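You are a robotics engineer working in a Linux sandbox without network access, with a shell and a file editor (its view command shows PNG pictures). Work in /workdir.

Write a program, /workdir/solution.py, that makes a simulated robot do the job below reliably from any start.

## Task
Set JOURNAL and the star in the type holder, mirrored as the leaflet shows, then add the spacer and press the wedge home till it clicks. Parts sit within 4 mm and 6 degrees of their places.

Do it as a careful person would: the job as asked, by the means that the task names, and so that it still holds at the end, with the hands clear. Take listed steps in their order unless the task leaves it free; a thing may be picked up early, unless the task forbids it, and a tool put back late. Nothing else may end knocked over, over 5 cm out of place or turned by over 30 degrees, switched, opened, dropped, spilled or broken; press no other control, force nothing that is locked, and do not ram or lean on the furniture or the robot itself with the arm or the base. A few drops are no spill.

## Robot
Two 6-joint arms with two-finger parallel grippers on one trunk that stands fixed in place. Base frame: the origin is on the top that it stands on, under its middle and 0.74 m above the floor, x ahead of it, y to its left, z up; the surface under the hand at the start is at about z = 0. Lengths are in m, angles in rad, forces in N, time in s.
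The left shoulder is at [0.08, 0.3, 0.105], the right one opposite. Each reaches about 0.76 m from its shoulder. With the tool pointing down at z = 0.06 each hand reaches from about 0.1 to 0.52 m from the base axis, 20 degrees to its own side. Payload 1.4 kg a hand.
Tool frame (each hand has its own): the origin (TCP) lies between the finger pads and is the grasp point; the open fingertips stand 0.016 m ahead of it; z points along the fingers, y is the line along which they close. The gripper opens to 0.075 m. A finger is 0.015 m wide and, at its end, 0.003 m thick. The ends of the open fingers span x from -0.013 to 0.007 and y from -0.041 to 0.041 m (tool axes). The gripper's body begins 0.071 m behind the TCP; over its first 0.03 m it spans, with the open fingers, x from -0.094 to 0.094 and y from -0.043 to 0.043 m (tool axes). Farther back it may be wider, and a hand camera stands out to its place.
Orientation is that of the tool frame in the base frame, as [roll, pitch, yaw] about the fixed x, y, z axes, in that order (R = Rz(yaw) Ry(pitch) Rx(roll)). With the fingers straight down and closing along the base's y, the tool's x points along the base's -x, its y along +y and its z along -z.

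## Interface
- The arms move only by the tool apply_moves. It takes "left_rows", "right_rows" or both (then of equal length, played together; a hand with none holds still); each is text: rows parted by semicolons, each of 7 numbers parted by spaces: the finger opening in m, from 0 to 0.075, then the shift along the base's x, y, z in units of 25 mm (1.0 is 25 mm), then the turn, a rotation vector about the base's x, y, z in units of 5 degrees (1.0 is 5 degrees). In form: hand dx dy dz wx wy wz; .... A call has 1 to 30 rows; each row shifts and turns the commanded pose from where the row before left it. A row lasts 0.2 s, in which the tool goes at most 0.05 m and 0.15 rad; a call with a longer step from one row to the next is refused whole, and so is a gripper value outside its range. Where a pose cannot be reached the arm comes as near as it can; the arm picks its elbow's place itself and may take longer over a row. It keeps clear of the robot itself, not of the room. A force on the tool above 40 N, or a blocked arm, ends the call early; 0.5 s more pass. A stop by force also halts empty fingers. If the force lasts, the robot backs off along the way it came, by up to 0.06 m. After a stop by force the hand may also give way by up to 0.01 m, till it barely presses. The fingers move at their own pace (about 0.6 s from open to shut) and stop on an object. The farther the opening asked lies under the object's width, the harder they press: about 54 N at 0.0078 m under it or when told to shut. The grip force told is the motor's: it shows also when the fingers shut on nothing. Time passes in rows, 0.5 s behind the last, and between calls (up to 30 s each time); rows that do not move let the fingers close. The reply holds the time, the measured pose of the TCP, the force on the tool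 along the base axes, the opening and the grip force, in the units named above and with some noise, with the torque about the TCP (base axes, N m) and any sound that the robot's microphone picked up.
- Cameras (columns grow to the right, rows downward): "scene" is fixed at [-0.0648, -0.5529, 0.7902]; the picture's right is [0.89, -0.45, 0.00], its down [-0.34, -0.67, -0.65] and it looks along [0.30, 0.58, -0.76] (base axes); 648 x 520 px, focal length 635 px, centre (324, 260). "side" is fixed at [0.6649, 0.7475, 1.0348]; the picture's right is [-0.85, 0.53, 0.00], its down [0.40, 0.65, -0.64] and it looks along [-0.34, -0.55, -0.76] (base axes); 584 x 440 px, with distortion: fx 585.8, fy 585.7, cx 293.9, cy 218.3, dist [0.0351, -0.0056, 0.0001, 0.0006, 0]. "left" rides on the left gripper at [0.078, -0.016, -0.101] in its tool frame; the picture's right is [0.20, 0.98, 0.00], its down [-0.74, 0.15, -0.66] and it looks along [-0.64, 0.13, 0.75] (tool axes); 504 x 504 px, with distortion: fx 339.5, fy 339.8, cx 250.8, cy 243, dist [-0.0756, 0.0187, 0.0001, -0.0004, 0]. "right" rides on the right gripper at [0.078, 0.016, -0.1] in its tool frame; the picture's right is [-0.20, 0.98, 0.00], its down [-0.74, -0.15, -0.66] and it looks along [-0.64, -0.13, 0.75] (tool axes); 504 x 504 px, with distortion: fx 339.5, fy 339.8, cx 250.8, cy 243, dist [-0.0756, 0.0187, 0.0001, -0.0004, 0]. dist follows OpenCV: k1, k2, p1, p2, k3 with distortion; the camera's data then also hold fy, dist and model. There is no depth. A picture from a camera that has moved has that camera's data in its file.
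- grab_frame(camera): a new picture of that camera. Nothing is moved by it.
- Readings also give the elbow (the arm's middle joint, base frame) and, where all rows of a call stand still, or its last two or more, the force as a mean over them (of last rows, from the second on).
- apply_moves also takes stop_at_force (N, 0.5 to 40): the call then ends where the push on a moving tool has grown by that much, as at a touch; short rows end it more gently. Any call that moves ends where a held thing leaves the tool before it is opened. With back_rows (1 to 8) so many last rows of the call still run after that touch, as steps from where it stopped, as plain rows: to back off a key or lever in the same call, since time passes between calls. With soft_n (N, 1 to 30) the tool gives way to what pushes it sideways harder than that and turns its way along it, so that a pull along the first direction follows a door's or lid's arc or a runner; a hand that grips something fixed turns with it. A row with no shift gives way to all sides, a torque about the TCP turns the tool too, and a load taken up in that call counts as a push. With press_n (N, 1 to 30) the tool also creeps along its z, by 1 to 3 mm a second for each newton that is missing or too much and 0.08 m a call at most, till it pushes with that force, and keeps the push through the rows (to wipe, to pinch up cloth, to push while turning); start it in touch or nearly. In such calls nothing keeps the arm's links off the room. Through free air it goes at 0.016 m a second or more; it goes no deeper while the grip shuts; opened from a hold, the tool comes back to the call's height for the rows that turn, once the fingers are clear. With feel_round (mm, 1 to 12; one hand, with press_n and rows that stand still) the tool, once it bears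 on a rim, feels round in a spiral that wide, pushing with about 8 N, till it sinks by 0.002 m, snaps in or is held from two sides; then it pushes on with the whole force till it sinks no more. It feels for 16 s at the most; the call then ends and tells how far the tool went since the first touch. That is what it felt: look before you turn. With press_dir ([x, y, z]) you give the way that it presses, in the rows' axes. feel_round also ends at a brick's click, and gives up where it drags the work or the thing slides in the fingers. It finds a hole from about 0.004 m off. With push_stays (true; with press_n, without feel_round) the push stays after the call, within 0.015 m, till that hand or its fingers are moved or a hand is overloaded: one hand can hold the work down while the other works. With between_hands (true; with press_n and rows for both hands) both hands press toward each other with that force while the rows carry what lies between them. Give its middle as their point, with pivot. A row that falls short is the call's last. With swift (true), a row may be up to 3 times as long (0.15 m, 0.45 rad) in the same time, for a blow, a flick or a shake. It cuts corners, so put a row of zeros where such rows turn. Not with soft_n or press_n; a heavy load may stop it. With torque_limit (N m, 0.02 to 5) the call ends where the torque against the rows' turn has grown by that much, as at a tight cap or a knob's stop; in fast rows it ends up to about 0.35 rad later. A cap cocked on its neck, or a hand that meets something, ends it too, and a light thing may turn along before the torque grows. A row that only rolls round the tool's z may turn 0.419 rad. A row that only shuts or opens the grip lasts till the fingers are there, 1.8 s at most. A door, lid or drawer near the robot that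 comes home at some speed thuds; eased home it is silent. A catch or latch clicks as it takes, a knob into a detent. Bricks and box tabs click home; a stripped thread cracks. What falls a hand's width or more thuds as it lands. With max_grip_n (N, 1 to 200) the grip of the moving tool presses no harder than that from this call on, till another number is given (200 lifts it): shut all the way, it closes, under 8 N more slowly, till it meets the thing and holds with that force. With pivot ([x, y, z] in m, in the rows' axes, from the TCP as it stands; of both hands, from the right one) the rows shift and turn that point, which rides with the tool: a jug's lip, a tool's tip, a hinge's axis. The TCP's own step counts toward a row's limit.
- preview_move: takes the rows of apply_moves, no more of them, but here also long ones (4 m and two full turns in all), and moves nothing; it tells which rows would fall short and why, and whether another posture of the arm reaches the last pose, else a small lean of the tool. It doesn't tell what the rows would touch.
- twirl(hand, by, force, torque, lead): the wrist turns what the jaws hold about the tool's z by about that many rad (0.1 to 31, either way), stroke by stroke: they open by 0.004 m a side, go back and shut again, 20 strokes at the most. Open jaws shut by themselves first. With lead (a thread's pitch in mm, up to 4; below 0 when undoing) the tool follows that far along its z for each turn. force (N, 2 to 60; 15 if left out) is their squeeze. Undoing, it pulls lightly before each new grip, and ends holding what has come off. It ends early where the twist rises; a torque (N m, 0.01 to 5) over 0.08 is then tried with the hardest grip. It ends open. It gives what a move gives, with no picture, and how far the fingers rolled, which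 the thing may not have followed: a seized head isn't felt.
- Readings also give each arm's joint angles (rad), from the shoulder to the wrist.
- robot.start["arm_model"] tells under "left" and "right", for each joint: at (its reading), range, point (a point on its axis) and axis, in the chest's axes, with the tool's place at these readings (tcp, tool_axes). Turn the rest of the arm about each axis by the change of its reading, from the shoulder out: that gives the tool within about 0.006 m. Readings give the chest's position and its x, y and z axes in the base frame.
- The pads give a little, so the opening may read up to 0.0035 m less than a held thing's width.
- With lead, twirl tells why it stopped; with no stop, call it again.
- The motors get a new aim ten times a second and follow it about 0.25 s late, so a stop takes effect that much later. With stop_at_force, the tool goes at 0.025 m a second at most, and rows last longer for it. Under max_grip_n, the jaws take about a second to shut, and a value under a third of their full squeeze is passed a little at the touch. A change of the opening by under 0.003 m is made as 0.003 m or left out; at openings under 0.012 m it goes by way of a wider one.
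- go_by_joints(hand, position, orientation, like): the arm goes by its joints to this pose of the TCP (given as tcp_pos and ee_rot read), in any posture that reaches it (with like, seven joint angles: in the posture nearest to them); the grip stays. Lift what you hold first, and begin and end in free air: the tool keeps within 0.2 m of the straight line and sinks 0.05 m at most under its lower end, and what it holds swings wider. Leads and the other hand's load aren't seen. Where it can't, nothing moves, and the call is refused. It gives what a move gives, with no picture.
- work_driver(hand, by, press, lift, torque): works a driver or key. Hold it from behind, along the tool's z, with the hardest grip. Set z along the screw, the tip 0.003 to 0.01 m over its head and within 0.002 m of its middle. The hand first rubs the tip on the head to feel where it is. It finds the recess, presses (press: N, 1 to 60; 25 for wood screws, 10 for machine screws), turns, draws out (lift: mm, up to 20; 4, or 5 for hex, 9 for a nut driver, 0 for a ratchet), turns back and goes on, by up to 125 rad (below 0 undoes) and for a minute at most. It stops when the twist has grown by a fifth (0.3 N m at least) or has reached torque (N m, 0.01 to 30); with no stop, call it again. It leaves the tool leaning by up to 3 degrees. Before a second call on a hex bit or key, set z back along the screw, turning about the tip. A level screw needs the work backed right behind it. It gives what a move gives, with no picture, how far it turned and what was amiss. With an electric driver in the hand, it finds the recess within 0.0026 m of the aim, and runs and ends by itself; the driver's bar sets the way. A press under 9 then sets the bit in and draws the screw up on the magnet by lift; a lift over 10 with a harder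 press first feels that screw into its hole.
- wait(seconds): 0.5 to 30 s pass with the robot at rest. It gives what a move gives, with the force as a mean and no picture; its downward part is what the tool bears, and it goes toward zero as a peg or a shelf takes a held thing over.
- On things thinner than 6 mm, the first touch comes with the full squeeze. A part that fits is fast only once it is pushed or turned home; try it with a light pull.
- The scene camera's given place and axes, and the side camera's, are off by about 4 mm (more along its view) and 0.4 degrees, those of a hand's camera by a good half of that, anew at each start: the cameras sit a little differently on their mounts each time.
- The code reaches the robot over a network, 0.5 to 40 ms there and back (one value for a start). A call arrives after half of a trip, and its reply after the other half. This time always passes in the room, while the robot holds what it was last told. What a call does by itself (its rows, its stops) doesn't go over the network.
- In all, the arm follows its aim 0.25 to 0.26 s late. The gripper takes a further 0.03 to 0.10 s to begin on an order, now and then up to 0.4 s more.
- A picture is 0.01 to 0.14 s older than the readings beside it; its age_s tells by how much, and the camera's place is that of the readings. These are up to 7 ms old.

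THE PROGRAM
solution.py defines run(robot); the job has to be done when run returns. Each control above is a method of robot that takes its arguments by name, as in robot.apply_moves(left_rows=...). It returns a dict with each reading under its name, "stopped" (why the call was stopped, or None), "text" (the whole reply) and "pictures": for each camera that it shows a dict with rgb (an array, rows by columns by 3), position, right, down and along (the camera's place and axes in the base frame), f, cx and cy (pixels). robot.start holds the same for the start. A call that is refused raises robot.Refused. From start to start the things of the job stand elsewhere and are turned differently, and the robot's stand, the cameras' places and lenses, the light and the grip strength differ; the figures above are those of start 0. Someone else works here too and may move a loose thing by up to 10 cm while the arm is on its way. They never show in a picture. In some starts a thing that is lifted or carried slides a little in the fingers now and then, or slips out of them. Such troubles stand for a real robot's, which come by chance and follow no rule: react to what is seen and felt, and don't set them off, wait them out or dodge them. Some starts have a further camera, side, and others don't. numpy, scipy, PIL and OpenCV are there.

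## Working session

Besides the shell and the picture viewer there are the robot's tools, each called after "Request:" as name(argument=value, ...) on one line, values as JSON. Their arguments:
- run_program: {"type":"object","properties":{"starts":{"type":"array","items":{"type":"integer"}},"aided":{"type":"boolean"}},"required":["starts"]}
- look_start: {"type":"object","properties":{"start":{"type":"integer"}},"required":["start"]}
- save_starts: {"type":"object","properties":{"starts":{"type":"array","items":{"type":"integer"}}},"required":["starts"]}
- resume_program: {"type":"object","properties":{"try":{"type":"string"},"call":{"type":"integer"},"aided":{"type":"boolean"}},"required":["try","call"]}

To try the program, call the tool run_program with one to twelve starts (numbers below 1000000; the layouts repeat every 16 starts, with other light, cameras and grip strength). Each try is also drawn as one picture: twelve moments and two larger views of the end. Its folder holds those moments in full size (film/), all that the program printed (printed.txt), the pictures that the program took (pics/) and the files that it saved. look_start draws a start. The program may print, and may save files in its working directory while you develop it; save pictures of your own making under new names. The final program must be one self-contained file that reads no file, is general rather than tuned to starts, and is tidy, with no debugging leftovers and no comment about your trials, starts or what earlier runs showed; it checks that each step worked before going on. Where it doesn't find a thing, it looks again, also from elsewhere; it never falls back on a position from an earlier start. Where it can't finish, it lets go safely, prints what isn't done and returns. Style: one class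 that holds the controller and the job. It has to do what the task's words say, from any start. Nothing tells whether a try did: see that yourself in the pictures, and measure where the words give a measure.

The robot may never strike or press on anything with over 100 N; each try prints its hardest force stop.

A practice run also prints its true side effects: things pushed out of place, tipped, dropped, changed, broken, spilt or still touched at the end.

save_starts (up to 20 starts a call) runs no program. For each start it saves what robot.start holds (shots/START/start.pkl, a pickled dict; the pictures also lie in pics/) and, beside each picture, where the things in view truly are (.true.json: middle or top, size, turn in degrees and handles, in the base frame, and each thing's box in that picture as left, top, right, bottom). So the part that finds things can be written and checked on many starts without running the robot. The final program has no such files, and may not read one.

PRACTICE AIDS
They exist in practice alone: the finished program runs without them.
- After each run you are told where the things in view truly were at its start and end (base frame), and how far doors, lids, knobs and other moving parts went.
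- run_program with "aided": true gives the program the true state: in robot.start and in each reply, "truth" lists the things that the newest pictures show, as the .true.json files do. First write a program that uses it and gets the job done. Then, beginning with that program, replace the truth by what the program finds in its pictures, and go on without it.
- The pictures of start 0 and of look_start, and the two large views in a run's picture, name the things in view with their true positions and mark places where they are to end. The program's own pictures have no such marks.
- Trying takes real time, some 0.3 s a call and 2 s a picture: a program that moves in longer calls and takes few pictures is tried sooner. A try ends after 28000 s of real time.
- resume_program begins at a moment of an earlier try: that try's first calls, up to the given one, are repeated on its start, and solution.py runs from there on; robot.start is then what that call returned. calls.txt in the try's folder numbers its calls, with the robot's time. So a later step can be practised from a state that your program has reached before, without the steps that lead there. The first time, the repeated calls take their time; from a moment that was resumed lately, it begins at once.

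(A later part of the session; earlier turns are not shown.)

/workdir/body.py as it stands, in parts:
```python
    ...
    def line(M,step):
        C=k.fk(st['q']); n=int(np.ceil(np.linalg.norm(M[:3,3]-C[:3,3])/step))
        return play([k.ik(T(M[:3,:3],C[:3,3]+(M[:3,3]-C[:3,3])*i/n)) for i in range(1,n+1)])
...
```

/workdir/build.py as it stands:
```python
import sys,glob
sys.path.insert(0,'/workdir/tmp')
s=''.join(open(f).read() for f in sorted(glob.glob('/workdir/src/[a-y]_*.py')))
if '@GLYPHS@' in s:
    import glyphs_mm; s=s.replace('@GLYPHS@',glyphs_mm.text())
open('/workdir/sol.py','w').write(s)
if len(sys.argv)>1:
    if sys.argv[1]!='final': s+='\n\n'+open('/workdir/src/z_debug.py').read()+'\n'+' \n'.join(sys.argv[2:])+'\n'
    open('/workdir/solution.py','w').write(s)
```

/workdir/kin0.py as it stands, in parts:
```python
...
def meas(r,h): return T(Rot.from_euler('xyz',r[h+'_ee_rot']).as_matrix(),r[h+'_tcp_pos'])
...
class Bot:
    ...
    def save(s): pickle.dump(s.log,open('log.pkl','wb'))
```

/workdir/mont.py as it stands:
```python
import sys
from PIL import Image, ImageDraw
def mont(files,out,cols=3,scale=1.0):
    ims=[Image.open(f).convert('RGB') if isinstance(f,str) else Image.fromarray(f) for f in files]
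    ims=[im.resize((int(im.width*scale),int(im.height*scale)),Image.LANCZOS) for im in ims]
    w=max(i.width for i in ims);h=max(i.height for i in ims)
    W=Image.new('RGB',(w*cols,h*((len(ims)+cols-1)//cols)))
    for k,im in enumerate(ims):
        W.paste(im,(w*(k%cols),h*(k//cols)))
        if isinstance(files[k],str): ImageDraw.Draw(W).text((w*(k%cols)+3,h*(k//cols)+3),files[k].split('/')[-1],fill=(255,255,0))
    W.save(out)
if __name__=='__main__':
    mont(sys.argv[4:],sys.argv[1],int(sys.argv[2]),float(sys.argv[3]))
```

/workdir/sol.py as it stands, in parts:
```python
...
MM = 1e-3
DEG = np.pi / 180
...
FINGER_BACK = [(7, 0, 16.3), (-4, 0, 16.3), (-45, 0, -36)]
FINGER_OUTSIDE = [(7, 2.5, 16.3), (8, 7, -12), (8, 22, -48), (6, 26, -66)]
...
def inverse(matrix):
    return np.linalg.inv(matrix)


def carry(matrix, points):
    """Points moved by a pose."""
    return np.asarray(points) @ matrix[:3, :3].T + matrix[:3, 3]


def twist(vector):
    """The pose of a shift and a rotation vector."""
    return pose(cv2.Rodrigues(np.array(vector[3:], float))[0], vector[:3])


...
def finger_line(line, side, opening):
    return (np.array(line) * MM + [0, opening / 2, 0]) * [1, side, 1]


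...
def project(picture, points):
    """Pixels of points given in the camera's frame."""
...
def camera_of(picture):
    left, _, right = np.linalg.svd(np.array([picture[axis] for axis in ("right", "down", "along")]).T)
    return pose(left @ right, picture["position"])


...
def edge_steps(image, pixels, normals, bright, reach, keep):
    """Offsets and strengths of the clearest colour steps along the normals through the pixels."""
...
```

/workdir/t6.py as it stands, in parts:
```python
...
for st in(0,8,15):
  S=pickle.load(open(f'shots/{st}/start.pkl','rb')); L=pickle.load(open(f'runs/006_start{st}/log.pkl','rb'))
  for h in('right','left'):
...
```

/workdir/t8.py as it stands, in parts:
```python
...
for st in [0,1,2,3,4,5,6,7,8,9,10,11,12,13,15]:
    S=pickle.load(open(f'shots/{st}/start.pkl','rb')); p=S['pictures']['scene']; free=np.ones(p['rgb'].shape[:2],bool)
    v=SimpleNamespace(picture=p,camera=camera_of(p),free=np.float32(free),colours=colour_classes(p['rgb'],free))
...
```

View /workdir/start0/pics/000_scene.png

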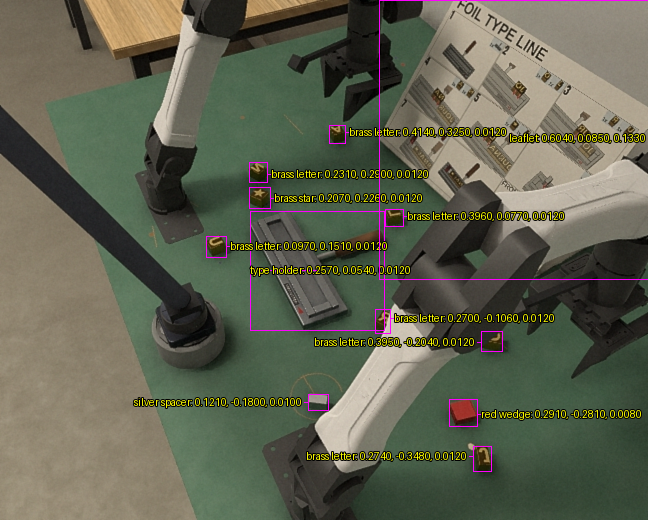

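```bash
cd /workdir && ls runs/005_start0/pics | head -80; cat shots/0/pics/000_scene.true.json | head -c 3000; ls tmp
```

```text
000_left.json
000_left.png
000_right.json
000_right.png
000_scene.json
000_scene.png
000_side.json
000_side.png
002_right.json
002_right.png
004_right.json
004_right.png
007_right.json
007_right.png
009_right.json
009_right.png
011_right.json
011_right.png
014_right.json
014_right.png
016_right.json
016_right.png
018_right.json
018_right.png
020_right.json
020_right.png
023_right.json
023_right.png
026_right.json
026_right.png
028_right.json
028_right.png
030_right.json
030_right.png
032_right.json
032_right.png
035_right.json
035_right.png
038_right.json
038_right.png
040_right.json
040_right.png
043_right.json
043_right.png
{"time_s": 0.0, "things": [{"name": "type holder", "centre": [0.257, 0.054, 0.012], "size": [0.234, 0.192, 0.023], "yaw": -92.0, "tilt": 0, "foot_top_z": [0.0, 0.023], "box": [250, 211, 384, 330]}, {"name": "brass letter", "centre": [0.274, -0.348, 0.012], "size": [0.015, 0.025, 0.023], "yaw": 154.0, "tilt": 0, "foot_top_z": [0.0, 0.023], "box": [473, 446, 491, 471]}, {"name": "brass letter", "centre": [0.395, -0.204, 0.012], "size": [0.022, 0.025, 0.023], "yaw": -131.0, "tilt": 0, "foot_top_z": [0.0, 0.023], "box": [481, 331, 502, 351]}, {"name": "brass letter", "centre": [0.097, 0.151, 0.012], "size": [0.02, 0.025, 0.023], "yaw": -86.0, "tilt": 0, "foot_top_z": [0.0, 0.023], "box": [206, 236, 226, 257]}, {"name": "brass letter", "centre": [0.27, -0.106, 0.012], "size": [0.019, 0.025, 0.023], "yaw": -58.0, "tilt": 0, "foot_top_z": [0.0, 0.023], "box": [375, 309, 390, 333]}, {"name": "brass letter", "centre": [0.231, 0.29, 0.012], "size": [0.021, 0.025, 0.023], "yaw": -155.0, "tilt": 0, "foot_top_z": [0.0, 0.023], "box":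 [249, 162, 267, 182]}, {"name": "brass letter", "centre": [0.414, 0.325, 0.012], "size": [0.024, 0.025, 0.023], "yaw": 175.0, "tilt": 0, "foot_top_z": [0.0, 0.023], "box": [329, 125, 345, 143]}, {"name": "brass letter", "centre": [0.396, 0.077, 0.012], "size": [0.016, 0.025, 0.023], "yaw": -102.0, "tilt": 0, "foot_top_z": [0.0, 0.023], "box": [385, 209, 403, 226]}, {"name": "brass star", "centre": [0.207, 0.226, 0.012], "size": [0.025, 0.025, 0.023], "yaw": 34.0, "tilt": 0, "foot_top_z": [0.0, 0.023], "box": [249, 187, 270, 208]}, {"name": "silver spacer", "centre": [0.121, -0.18, 0.01], "size": [0.013, 0.025, 0.019], "yaw": -124.0, "tilt": 0, "foot_top_z": [0.0, 0.019], "box": [308, 394, 328, 410]}, {"name": "red wedge", "centre": [0.291, -0.281, 0.008], "size": [0.016, 0.025, 0.03], "yaw": -13.0, "tilt": 90, "foot_top_z": [0.0, 0.016], "box": [449, 399, 477, 426]}, {"name": "leaflet", "centre": [0.604, 0.085, 0.133], "size": [0.42, 0.193, 0.265], "yaw": -84.0, "tilt": 0, "foot_top_z": [0.0, 0.265], "box": [379, 0, 648, 279]}]}a.png
fits.pkl
g.pkl
glyphs.pkl
glyphs_mm.py
m0.png
m12.png
m6.png
pfits.pkl
```

```bash
cd /workdir && python3 mont.py tmp/a.png 2 1.8 runs/005_start0/pics/026_right.png runs/005_start0/pics/028_right.png
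```

```text
(no output)
```

View /workdir/tmp/a.png

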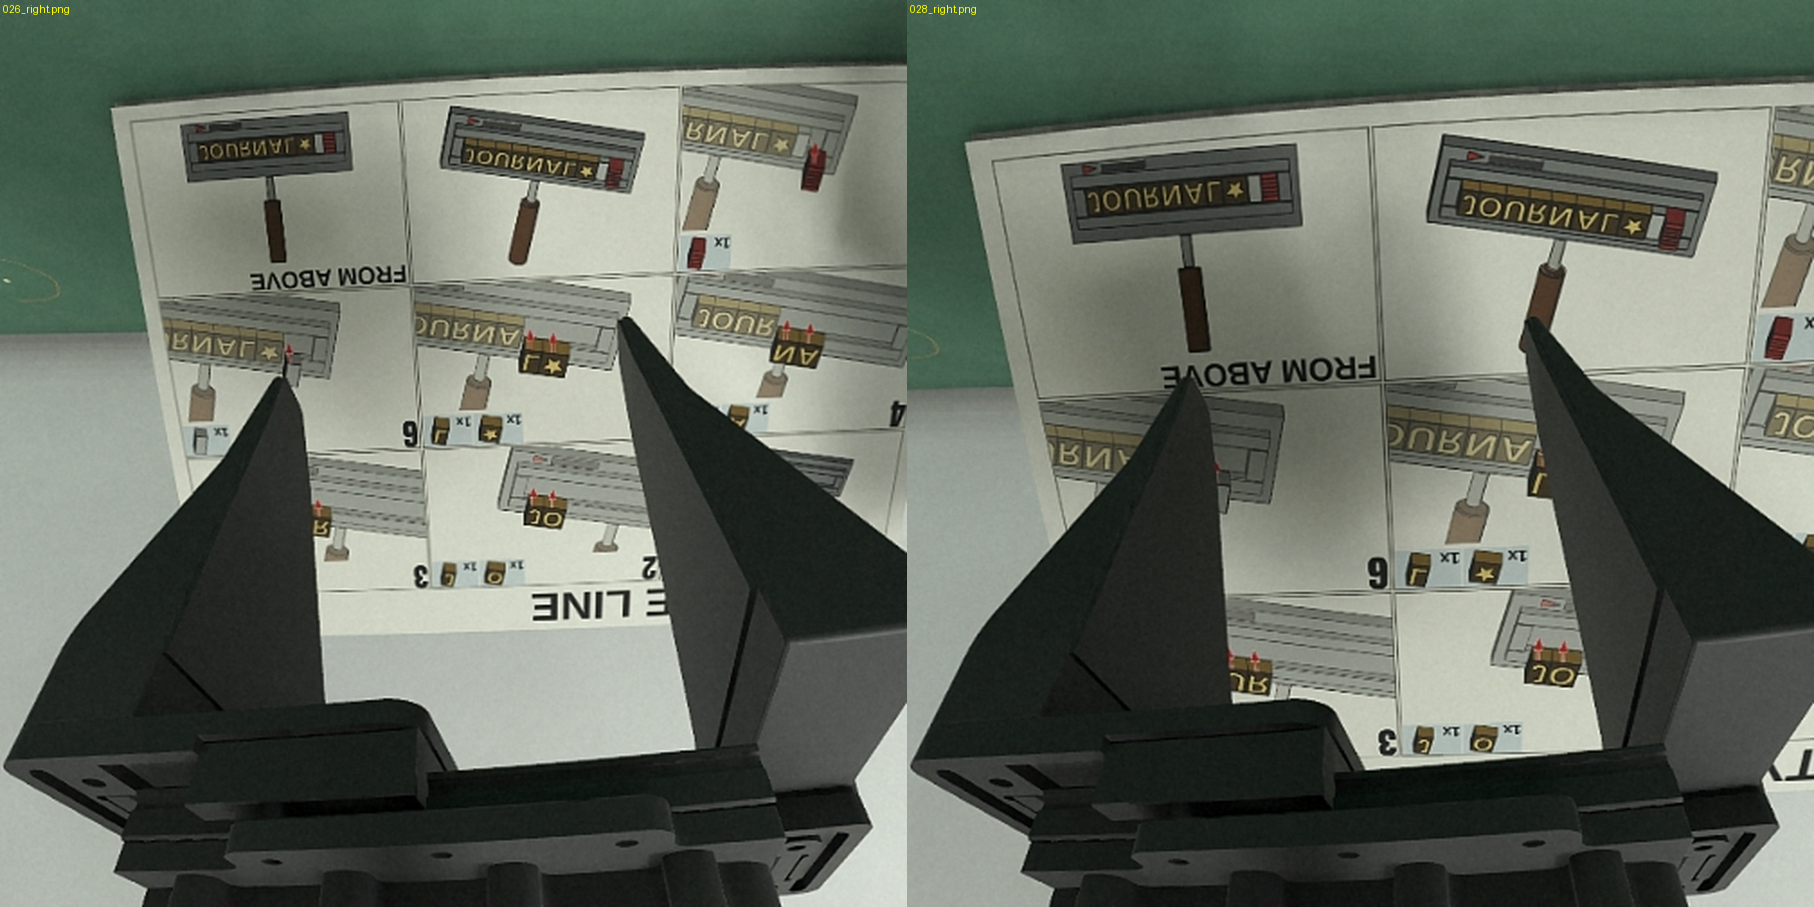

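```bash
cd /workdir && cat > tmp/r.py <<'E'
import cv2,numpy as np
from PIL import Image
im=np.array(Image.open('runs/005_start0/pics/028_right.png').convert('RGB'))
# plate corners in the 1.8x montage
P=np.float32([[1061,165],[1296,143],[1302,226],[1073,244]]); P[:,0]-=907; P=P/1.8-0.22
s=6
Q=np.float32([[-117,-37],[117,-37],[117,37],[-117,37]])*s+[125*s,45*s]
H=cv2.getPerspectiveTransform(P,np.float32(Q))
w=cv2.warpPerspective(im,H,(250*s,90*s),flags=cv2.INTER_CUBIC)
w=np.uint8(np.clip(w*1.8,0,255))
for x in range(-120,121,10):
    cv2.line(w,((x+125)*s,0),((x+125)*s,20),(255,0,0),1); cv2.putText(w,str(-x),((x+125)*s-12,35),0,0.4,(255,0,0))
W=[13,25,16,24,21,19,20,22,15][::-1]+[16]
x=97.5
for a in W+[0]:
    cv2.line(w,(int((125-x)*s),60*s),(int((125-x)*s),70*s),(0,255,255),1); x-=a
Image.fromarray(w).save('tmp/a.png')
E
python3 tmp/r.py
```

```text
(no output)
```

View /workdir/tmp/a.png

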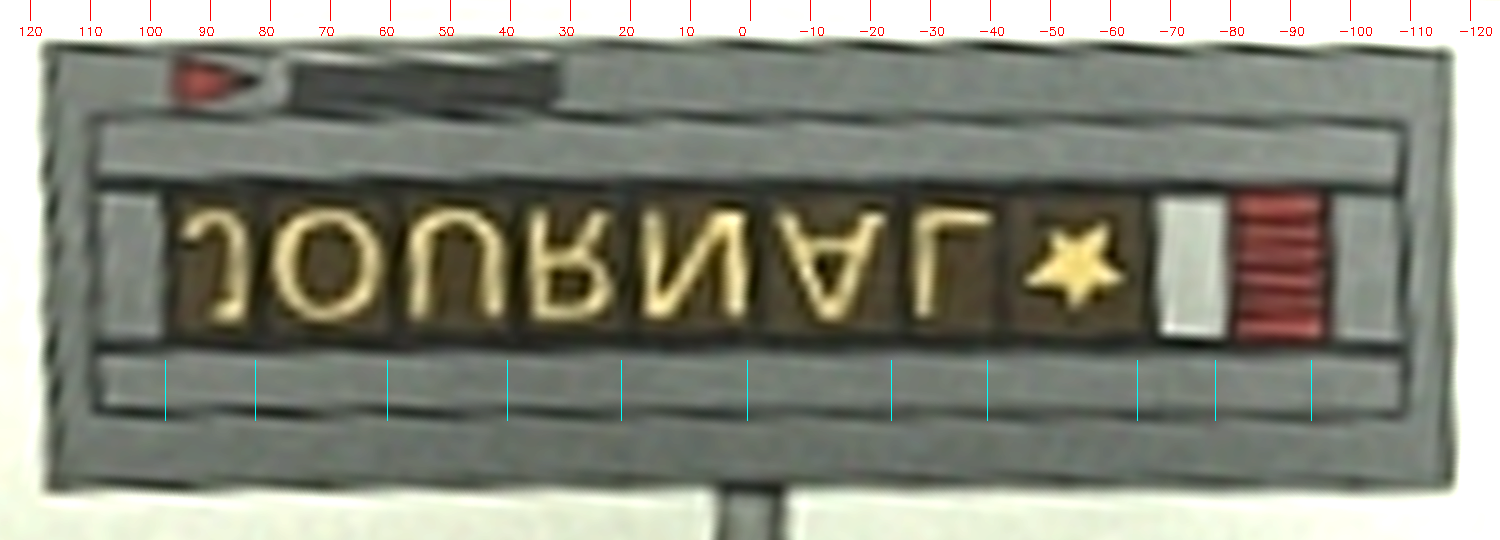

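```bash
cd /workdir
cat > tmp/r.py <<'E'
import sys; sys.path.insert(0,'/workdir')
import pickle,numpy as np
from mont import mont
ims=[]
for st in (0,4,5,9,13,22):
    L=pickle.load(open(f'runs/007_start{st}/log.pkl','rb'))
    print(st,[(l['cam'][0],l['tag'][1]['name'][:8] if isinstance(l['tag'],tuple) else l['tag']) for l in L])
    sel=[l for l in L if isinstance(l['tag'],tuple)]
    pick=[next((l for l in sel if k in l['tag'][1]['name']),sel[0]) for k in('letter','spacer','wedge')]
    for l in pick: ims.append(l['pic']['rgb'][20:330,90:420])
mont(ims,'tmp/a.png',6,1.0)
E
python3 tmp/r.py
```

```text
0 [('r', 'brass le'), ('r', 'brass le'), ('r', 'brass le'), ('r', 'brass le'), ('r', 'brass le'), ('r', 'brass le'), ('r', 'brass le'), ('r', 'brass le'), ('r', 'brass le'), ('r', 'silver s'), ('r', 'red wedg'), ('r', 'red wedg'), ('r', 'red wedg'), ('l', 'brass le'), ('l', 'brass le'), ('l', 'brass le'), ('l', 'brass le'), ('l', 'brass le'), ('l', 'brass le'), ('l', 'brass le'), ('l', 'brass le'), ('l', 'brass le'), ('l', 'brass le'), ('l', 'brass le'), ('l', 'brass le'), ('l', 'brass st'), ('l', 'brass st'), ('l', 'brass st'), ('s', '')]
4 [('r', 'brass le'), ('r', 'brass le'), ('r', 'brass le'), ('r', 'brass le'), ('r', 'brass le'), ('r', 'brass le'), ('r', 'silver s'), ('r', 'silver s'), ('r', 'silver s'), ('r', 'red wedg'), ('r', 'red wedg'), ('r', 'red wedg'), ('l', 'brass le'), ('l', 'brass le'), ('l', 'brass le'), ('l', 'brass le'), ('l', 'brass le'), ('l', 'brass le'), ('l', 'brass le'), ('l', 'brass le'), ('l', 'brass le'), ('l', 'brass st'), ('l', 'brass st'), ('s', '')]
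5 [('r', 'brass le'), ('r', 'brass le'), ('r', 'brass le'), ('r', 'brass le'), ('r', 'brass le'), ('r', 'brass le'), ('r', 'brass le'), ('r', 'brass le'), ('r', 'brass le'), ('r', 'silver s'), ('r', 'silver s'), ('r', 'silver s'), ('r', 'red wedg'), ('r', 'red wedg'), ('r', 'red wedg'), ('l', 'brass le'), ('l', 'brass le'), ('l', 'brass le'), ('l', 'brass le'), ('l', 'brass le'), ('l', 'brass le'), ('l', 'brass le'), ('l', 'brass le'), ('l', 'brass le'), ('l', 'brass le'), ('l', 'brass le'), ('l', 'brass le'), ('l', 'brass st'), ('l', 'brass st'), ('l', 'brass st'), ('s', '')]
9 [('r', 'red wedg'), ('r', 'red wedg'), ('r', 'red wedg'), ('l', 'brass le'), ('l', 'brass le'), ('l', 'brass le'), ('l', 'brass le'), ('l', 'brass le'), ('l', 'brass le'), ('l', 'brass le'), ('l', 'brass le'), ('l', 'brass le'), ('l', 'brass st'), ('l', 'brass st'), ('l', 'brass st'), ('s', '')]
13 [('r', 'brass le'), ('r', 'brass le'), ('r', 'brass le'), ('r', 'red wedg'), ('r', 'red wedg'), ('r', 'red wedg'), ('l', 'brass le'), ('l', 'brass le'), ('l', 'brass le'), ('l', 'brass le'), ('l', 'brass le'), ('l', 'brass le'), ('l', 'brass le'), ('l', 'brass le'), ('l', 'brass le'), ('l', 'brass le'), ('l', 'brass le'), ('l', 'brass le'), ('l', 'brass le'), ('l', 'brass le'), ('l', 'brass le'), ('l', 'brass le'), ('l', 'brass le'), ('l', 'brass le'), ('l', 'brass st'), ('l', 'brass st'), ('l', 'brass st'), ('l', 'silver s'), ('l', 'silver s'), ('l', 'silver s'), ('s', '')]
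22 [('r', 'brass le'), ('r', 'brass le'), ('r', 'brass le'), ('r', 'brass le'), ('r', 'brass le'), ('r', 'brass le'), ('r', 'brass le'), ('r', 'brass le'), ('r', 'brass le'), ('r', 'silver s'), ('r', 'silver s'), ('r', 'silver s'), ('r', 'red wedg'), ('r', 'red wedg'), ('r', 'red wedg'), ('l', 'brass le'), ('l', 'brass le'), ('l', 'brass le'), ('l', 'brass le'), ('l', 'brass le'), ('l', 'brass le'), ('l', 'brass le'), ('l', 'brass le'), ('l', 'brass le'), ('l', 'brass le'), ('l', 'brass le'), ('l', 'brass le'), ('l', 'brass st'), ('l', 'brass st'), ('l', 'brass st'), ('s', '')]
```

View /workdir/tmp/a.png

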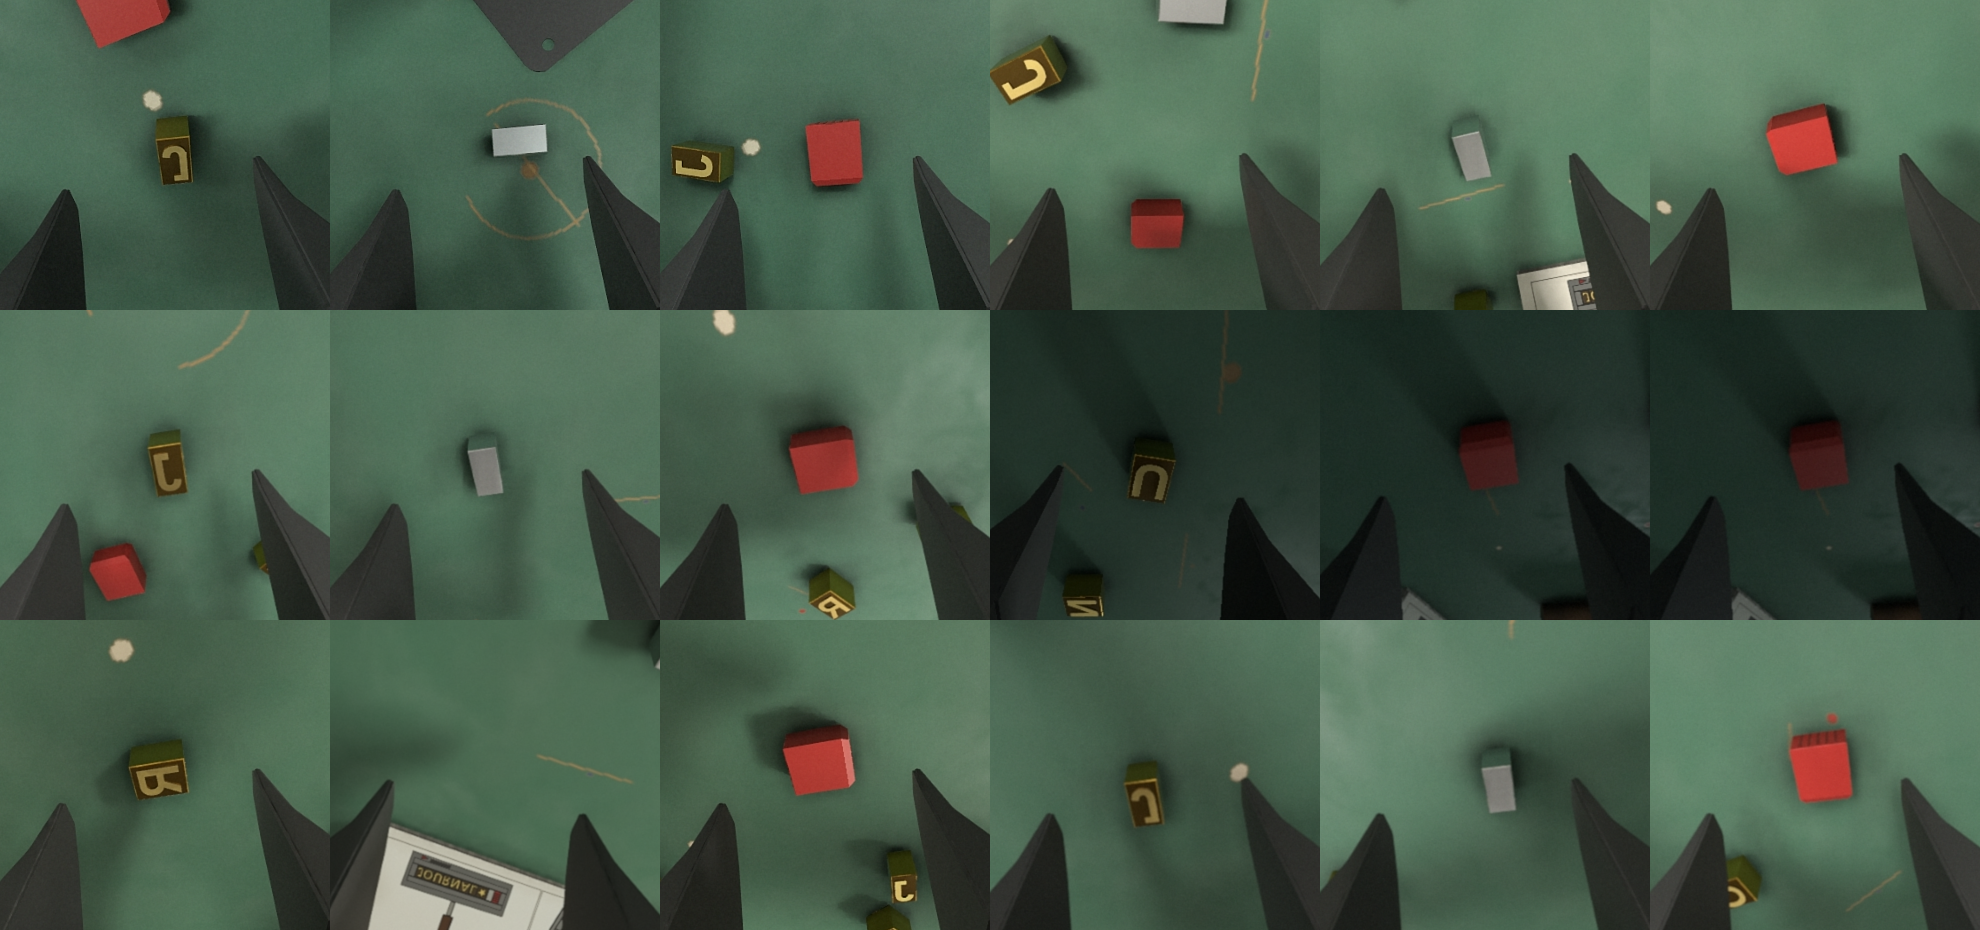

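```bash
cd /workdir && python3 build.py && cat > tmp/r.py <<'E'
import sys; sys.path.insert(0,'/workdir')
import pickle,numpy as np
from sol import *
from mont import mont
from kin0 import meas
L=pickle.load(open(f'runs/006_start8/log.pkl','rb'))
print([(l['cam'][0],l['tag'],l['read'][l['cam']+'_grip_width']) for l in L if l['cam'] in('left','right')])
l=L[2]; print({k:v for k,v in l['pic'].items() if k!='rgb'}); print({k:v for k,v in l['read'].items() if k.startswith('right')})
ims=[]
for l in [l for l in L if l['tag']=='grip' and l['cam']=='right'][:3]:
    p=l['pic']; E=inverse(camera_of(p))@meas(l['read'],'right'); g=l['read']['right_grip_width']
    s=2; im=cv2.resize(np.uint8(np.clip((p['rgb']/255.)**.6*255,0,255)),None,fx=s,fy=s,interpolation=cv2.INTER_CUBIC)
    for side in(1,-1):
        for line in(FINGER_BACK,FINGER_OUTSIDE):
            px=project(p,carry(E,finger_line(line,side,g)))
            cv2.polylines(im,[np.int32((px+.5)*s*8-4)],False,(255,0,0),1,cv2.LINE_AA,3)
    ims.append(im[280:])
mont(ims,'tmp/a.png',2,1)
E
python3 tmp/r.py
```

```text
[('r', 'start', 0.075), ('r', 'cal', 0.075), ('r', 'cal', 0.075), ('r', 'cal', 0.075), ('r', 'back0+1', 0.075), ('r', 'back0-1', 0.075), ('r', 'back1+1', 0.075), ('r', 'back1-1', 0.075), ('r', 'back2+1', 0.075), ('r', 'back2-1', 0.075), ('r', 'back3+1', 0.075), ('r', 'back3-1', 0.075), ('r', 'back4+1', 0.075), ('r', 'back4-1', 0.075), ('r', 'back5+1', 0.075), ('r', 'back5-1', 0.075), ('r', 'cal', 0.075), ('r', 'cal', 0.075), ('r', 'cal', 0.075), ('r', 'back0+1', 0.075), ('r', 'back0-1', 0.075), ('r', 'back1+1', 0.075), ('r', 'back1-1', 0.075), ('r', 'back2+1', 0.075), ('r', 'back2-1', 0.075), ('r', 'back3+1', 0.075), ('r', 'back3-1', 0.075), ('r', 'back4+1', 0.075), ('r', 'back4-1', 0.075), ('r', 'back5+1', 0.075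), ('r', 'back5-1', 0.075), ('r', 'cal', 0.075), ('r', 'cal', 0.075), ('r', 'cal', 0.075), ('r', 'cal', 0.075), ('r', 'cal', 0.075), ('r', 'cal', 0.075), ('r', 'cal', 0.075), ('r', 'cal', 0.075), ('r', 'cal', 0.075), ('r', 'cal', 0.075), ('r', 'cal', 0.075), ('r', 'cal', 0.075), ('r', 'cal', 0.075), ('r', 'cal', 0.075), ('r', 'cal', 0.075), ('r', 'cal', 0.075), ('r', 'grip', 0.0499), ('r', 'grip', 0.0349), ('r', 'grip', 0.025), ('r', 'grip', 0.0), ('r', 'grip', 0.075), ('l', 'start', 0.075), ('l', 'cal', 0.075), ('l', 'cal', 0.075), ('l', 'cal', 0.075), ('l', 'back0+1', 0.075), ('l', 'back0-1', 0.075), ('l', 'back1+1', 0.075), ('l', 'back1-1', 0.075), ('l', 'back2+1', 0.075), ('l', 'back2-1', 0.075), ('l', 'back3+1', 0.075), ('l', 'back3-1', 0.075), ('l', 'back4+1', 0.075), ('l', 'back4-1', 0.075), ('l', 'back5+1', 0.075), ('l', 'back5-1', 0.075), ('l', 'cal', 0.075), ('l', 'cal', 0.075), ('l', 'cal', 0.075), ('l', 'back0+1', 0.075), ('l', 'back0-1', 0.075), ('l', 'back1+1', 0.075), ('l', 'back1-1', 0.075), ('l', 'back2+1', 0.075), ('l', 'back2-1', 0.075), ('l', 'back3+1', 0.075), ('l', 'back3-1', 0.075), ('l', 'back4+1', 0.075), ('l', 'back4-1', 0.075), ('l', 'back5+1', 0.075), ('l', 'back5-1', 0.075), ('l', 'cal', 0.075), ('l', 'cal', 0.075), ('l', 'cal', 0.075), ('l', 'cal', 0.075), ('l', 'cal', 0.075), ('l', 'cal', 0.075), ('l', 'cal', 0.075), ('l', 'cal', 0.075), ('l', 'cal', 0.075), ('l', 'cal', 0.075), ('l', 'cal', 0.075), ('l', 'cal', 0.075), ('l', 'cal', 0.075), ('l', 'cal', 0.075), ('l', 'cal', 0.075), ('l', 'cal', 0.075), ('l', 'grip', 0.0499), ('l', 'grip', 0.0349), ('l', 'grip', 0.025), ('l', 'grip', 0.0), ('l', 'grip', 0.0745)]
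{'position': array([ 0.2868, -0.1816,  0.2007]), 'right': array([-0.8474, -0.3562, -0.3937]), 'down': array([-0.4224,  0.0031,  0.9064]), 'along': array([-0.3216,  0.9344, -0.1531]), 'f': 339.5, 'cx': 250.8, 'cy': 243.0, 'fy': 339.8, 'dist': array([-0.0756,  0.0187,  0.0001, -0.0004,  0.    ]), 'model': 'radial', 'age_s': 0.095}
{'right_tcp_pos': [0.2494, -0.0617, 0.1761], 'right_ee_rot': [-2.525, 0.513, -0.656], 'right_force': [0.1, 0.4, -0.3], 'right_mean force': [0.29, -0.08, 0.51], 'right_moment': [-0.02, 0.0, 0.02], 'right_grip_width': 0.075, 'right_finger_force': 0.0, 'right_joint angles': [0.759, -0.4, 0.0, 2.1, 0.822, 1.065, -1.395], 'right_elbow': [-0.0, -0.3569, 0.348], "right joints allow a turn about the tool's z of": [3.665, -0.524]}
```

View /workdir/tmp/a.png

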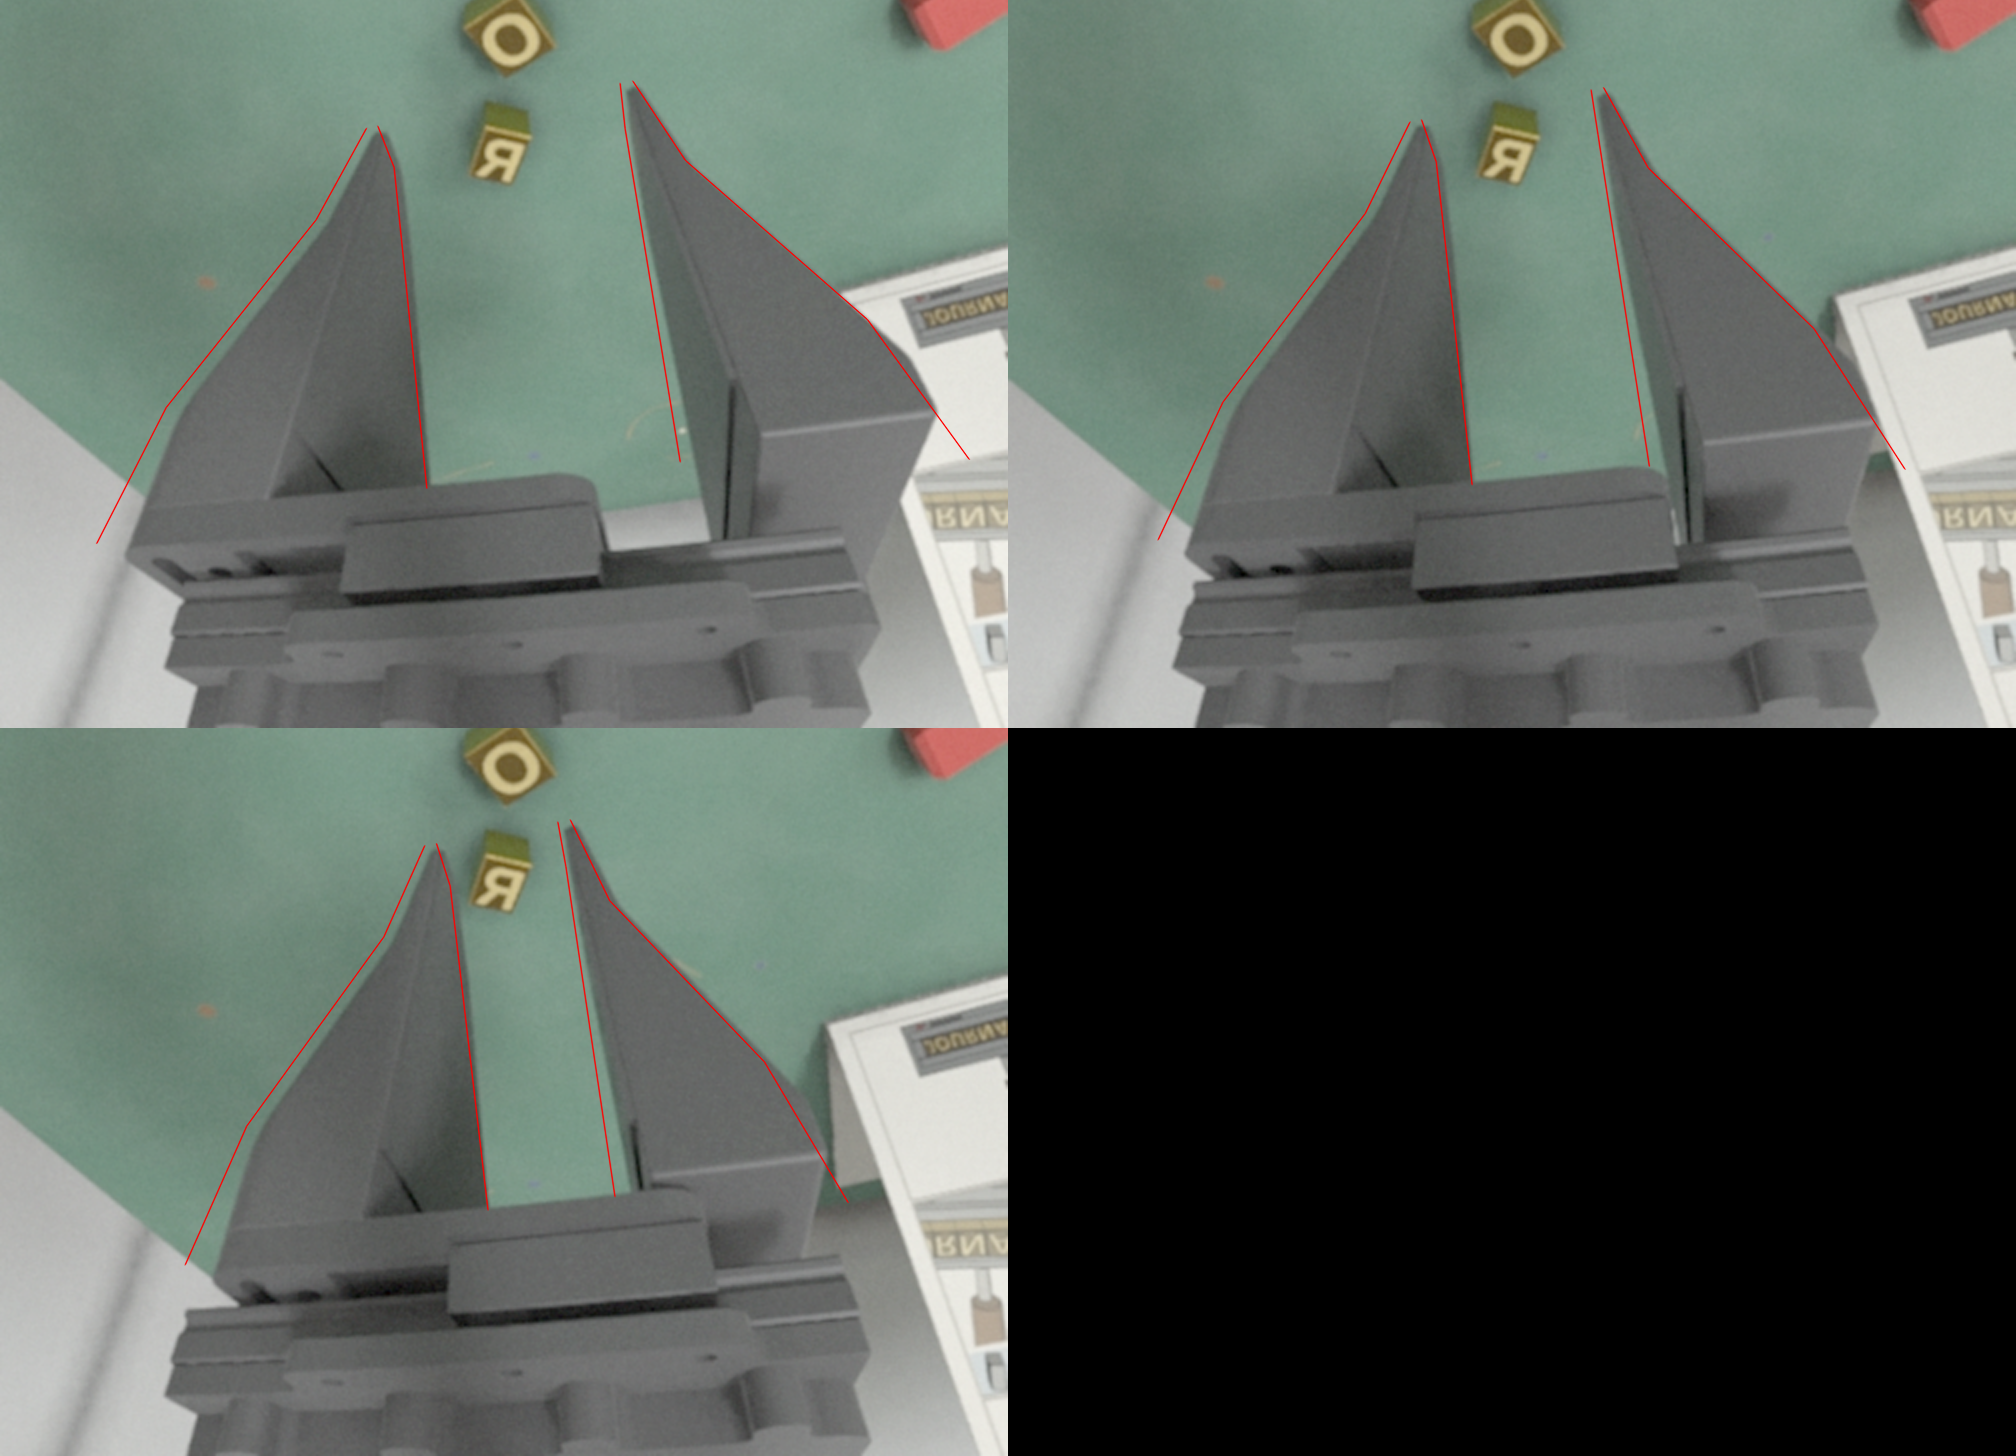

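```bash
cd /workdir && cat > tmp/fing.py <<'E'
import sys; sys.path.insert(0,'/workdir')
import pickle,numpy as np
from sol import *
from mont import mont
from kin0 import meas
from scipy.optimize import least_squares
from scipy.sparse import lil_matrix
np.set_printoptions(suppress=True,precision=2,linewidth=200)
D=[];cams={}
for st in [0,1,2,3,4,5,6,7,8,9,10,11,12,13,15]:
    S=pickle.load(open(f'shots/{st}/start.pkl','rb'))
    for h in('left','right'):
        p=S['pictures'][h]; cams[st,h]=inverse(meas(S,h))@camera_of(p); D.append(((st,h),p,S[h+'_grip_width']))
for st in(0,8,15):
    for l in pickle.load(open(f'runs/006_start{st}/log.pkl','rb')):
        if l['tag']=='grip' and l['read'][l['cam']+'_grip_width']>.01: D.append(((st,l['cam']),l['pic'],l['read'][l['cam']+'_grip_width']))
K=list(cams); print(np.array([cams[k][:3,3]*1e3 for k in K if k[1]=='right'])[:6], [(round(d[1]['f']),round(d[1]['cx'])) for d in D[:30:4]])
# segments: back tip, back long, outer1, outer2 ; each end free in 3D, points at fixed z
m0=np.array([(-0.5,0,16),(-3.5,0,16),(-8,0,11),(-42,0,-32),(7,2.7,13),(8,6.6,-10),(8,7.8,-14),(8,21,-46),(7,0,10),(8,0,-46)],float)
def segs(m): return m.reshape(-1,2,3)
NP=[2,16,10,16,16]
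def pts(m,side,g):
    P=[];Dv=[];I=[]
    for i,(a,b) in enumerate(segs(m)):
        t=(np.arange(NP[i])+.5)/NP[i]; P.append(a+t[:,None]*(b-a)); Dv+= [(b-a)/np.linalg.norm(b-a)]*NP[i]; I+=[i]*NP[i]
    return finger_line(np.concatenate(P),side,g),np.array(Dv)*[1,side,1],np.array(I)
x=np.zeros(30+6*len(K))
def E(x,k): i=30+6*K.index(k); return inverse(cams[k]@twist(x[i:i+6]*[1e-3,1e-3,1e-3,DEG,DEG,DEG]))
sd=np.r_[np.tile([3,3,.01],10),np.tile([2,2,2.5,.25,.25,.25],len(K))]; sd[[0,3]]=.01; sd[[2,5]]=2
for it,(reach,fs) in enumerate([(14,4),(10,2),(6,1),(4,.5),(3,.4),(3,.3)]):
    obs=[]
    for k,p,g in D:
        img=np.float32(p['rgb'])
        for side in(1,-1):
            P,Dv,I=pts(m0+x[:30].reshape(-1,3),side,g); e=E(x,k); px=project(p,carry(e,P)); al=project(p,carry(e,P+Dv*MM))-px
            n=al[:,::-1]*[1,-1]/np.linalg.norm(al,axis=1,keepdims=True)
            off,s=edge_steps(img,px,n,np.zeros(len(px),bool),reach,1)
            inner=g/2-side*cams[k][1,3]
            ok=(s[:,0]>.6)&(px[:,1]<372)&(px[:,0]>5)&(px[:,0]<498)
            ok&=np.where(I<2,inner>.004,np.where(I==4,inner<-.001,True))
            obs.append((k,p,g,side,ok,(px+n*off)[ok],n[ok],I[ok]))
    def res(x):
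        m=m0+x[:30].reshape(-1,3); Es={k:E(x,k) for k in K}
        return np.concatenate([((project(p,carry(Es[k],pts(m,side,g)[0][ok]))-q)*n).sum(1) for k,p,g,side,ok,q,n,I in obs])
    N=sum(o[4].sum() for o in obs); sp=lil_matrix((N+len(x),len(x))); r=0
    for o in obs:
        c=o[4].sum(); i=30+6*K.index(o[0]); sp[r:r+c,:30]=1; sp[r:r+c,i:i+6]=1; r+=c
    sp[N:,:]=np.eye(len(x))
    def f(x):
        r=res(x)/fs; return np.r_[np.sign(r)*np.sqrt(np.log1p(r*r))*.7,x/sd]
    x=least_squares(f,x,jac_sparsity=sp,x_scale=sd,max_nfev=15).x
    r=res(x); I=np.concatenate([o[7] for o in obs]); print(it,N,[round(float(np.median(np.abs(r[I==i]))),2) if (I==i).any() else None for i in range(5)])
print(segs(m0+x[:30].reshape(-1,3)).reshape(-1,6)); c=x[30:].reshape(-1,6); print(c.mean(0),c.std(0))
pickle.dump((x,K,cams,m0),open('tmp/fing.pkl','wb'))
ims=[]
for k,p,g in [D[1],D[30],D[31],D[32]]:
    s=4; im=cv2.resize(np.uint8(np.clip((p['rgb']/255.)**.6*255,0,255)),None,fx=s,fy=s,interpolation=cv2.INTER_CUBIC)
    for side in(1,-1):
        for sg in list(segs(m0+x[:30].reshape(-1,3)))+[[(7,0,16),(7,3,16)]]:
            px=project(p,carry(E(x,k),finger_line(sg,side,g))); cv2.polylines(im,[np.int32((px+.5)*s*8-4)],False,(255,0,0),1,cv2.LINE_AA,3)
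    ims.append(im[160*s:290*s,130*s:380*s])
mont(ims,'tmp/a.png',2,1)
E
time python3 tmp/fing.py
```

```text
[[  77.47   15.84  -99.75]
 [  79.13   15.64 -100.21]
 [  78.71   15.81 -100.11]
 [  77.14   16.6   -99.9 ]
 [  78.59   15.22 -100.01]
 [  77.78   17.24 -100.08]] [(340, 251), (340, 251), (340, 251), (340, 251), (340, 251), (340, 251), (340, 251), (340, 251)]
0 4598 [0.57, 0.34, 0.22, 0.19, 0.46]
1 4576 [0.29, 0.2, 0.09, 0.1, 0.44]
2 4541 [0.14, 0.16, 0.06, 0.07, 0.45]
3 4536 [0.11, 0.14, 0.06, 0.06, 0.44]
4 4531 [0.09, 0.13, 0.06, 0.05, 0.42]
5 4530 [0.08, 0.12, 0.06, 0.05, 0.49]
[[ -0.5    0.1   16.    -3.5    0.11  16.03]
 [ -9.51  -0.35  11.   -48.81   2.21 -32.  ]
 [  6.02   3.31  13.     5.98   7.42 -10.  ]
 [  6.21   8.57 -14.     6.19  21.97 -46.  ]
 [  7.13  -0.21  10.     4.45   2.06 -46.  ]]
[ 0.18 -0.15 -0.46 -0.   -0.02  0.01] [1.39 1.31 2.92 0.09 0.12 0.13]
real	0m42.046s
user	0m40.043s
sys	0m0.428s
```

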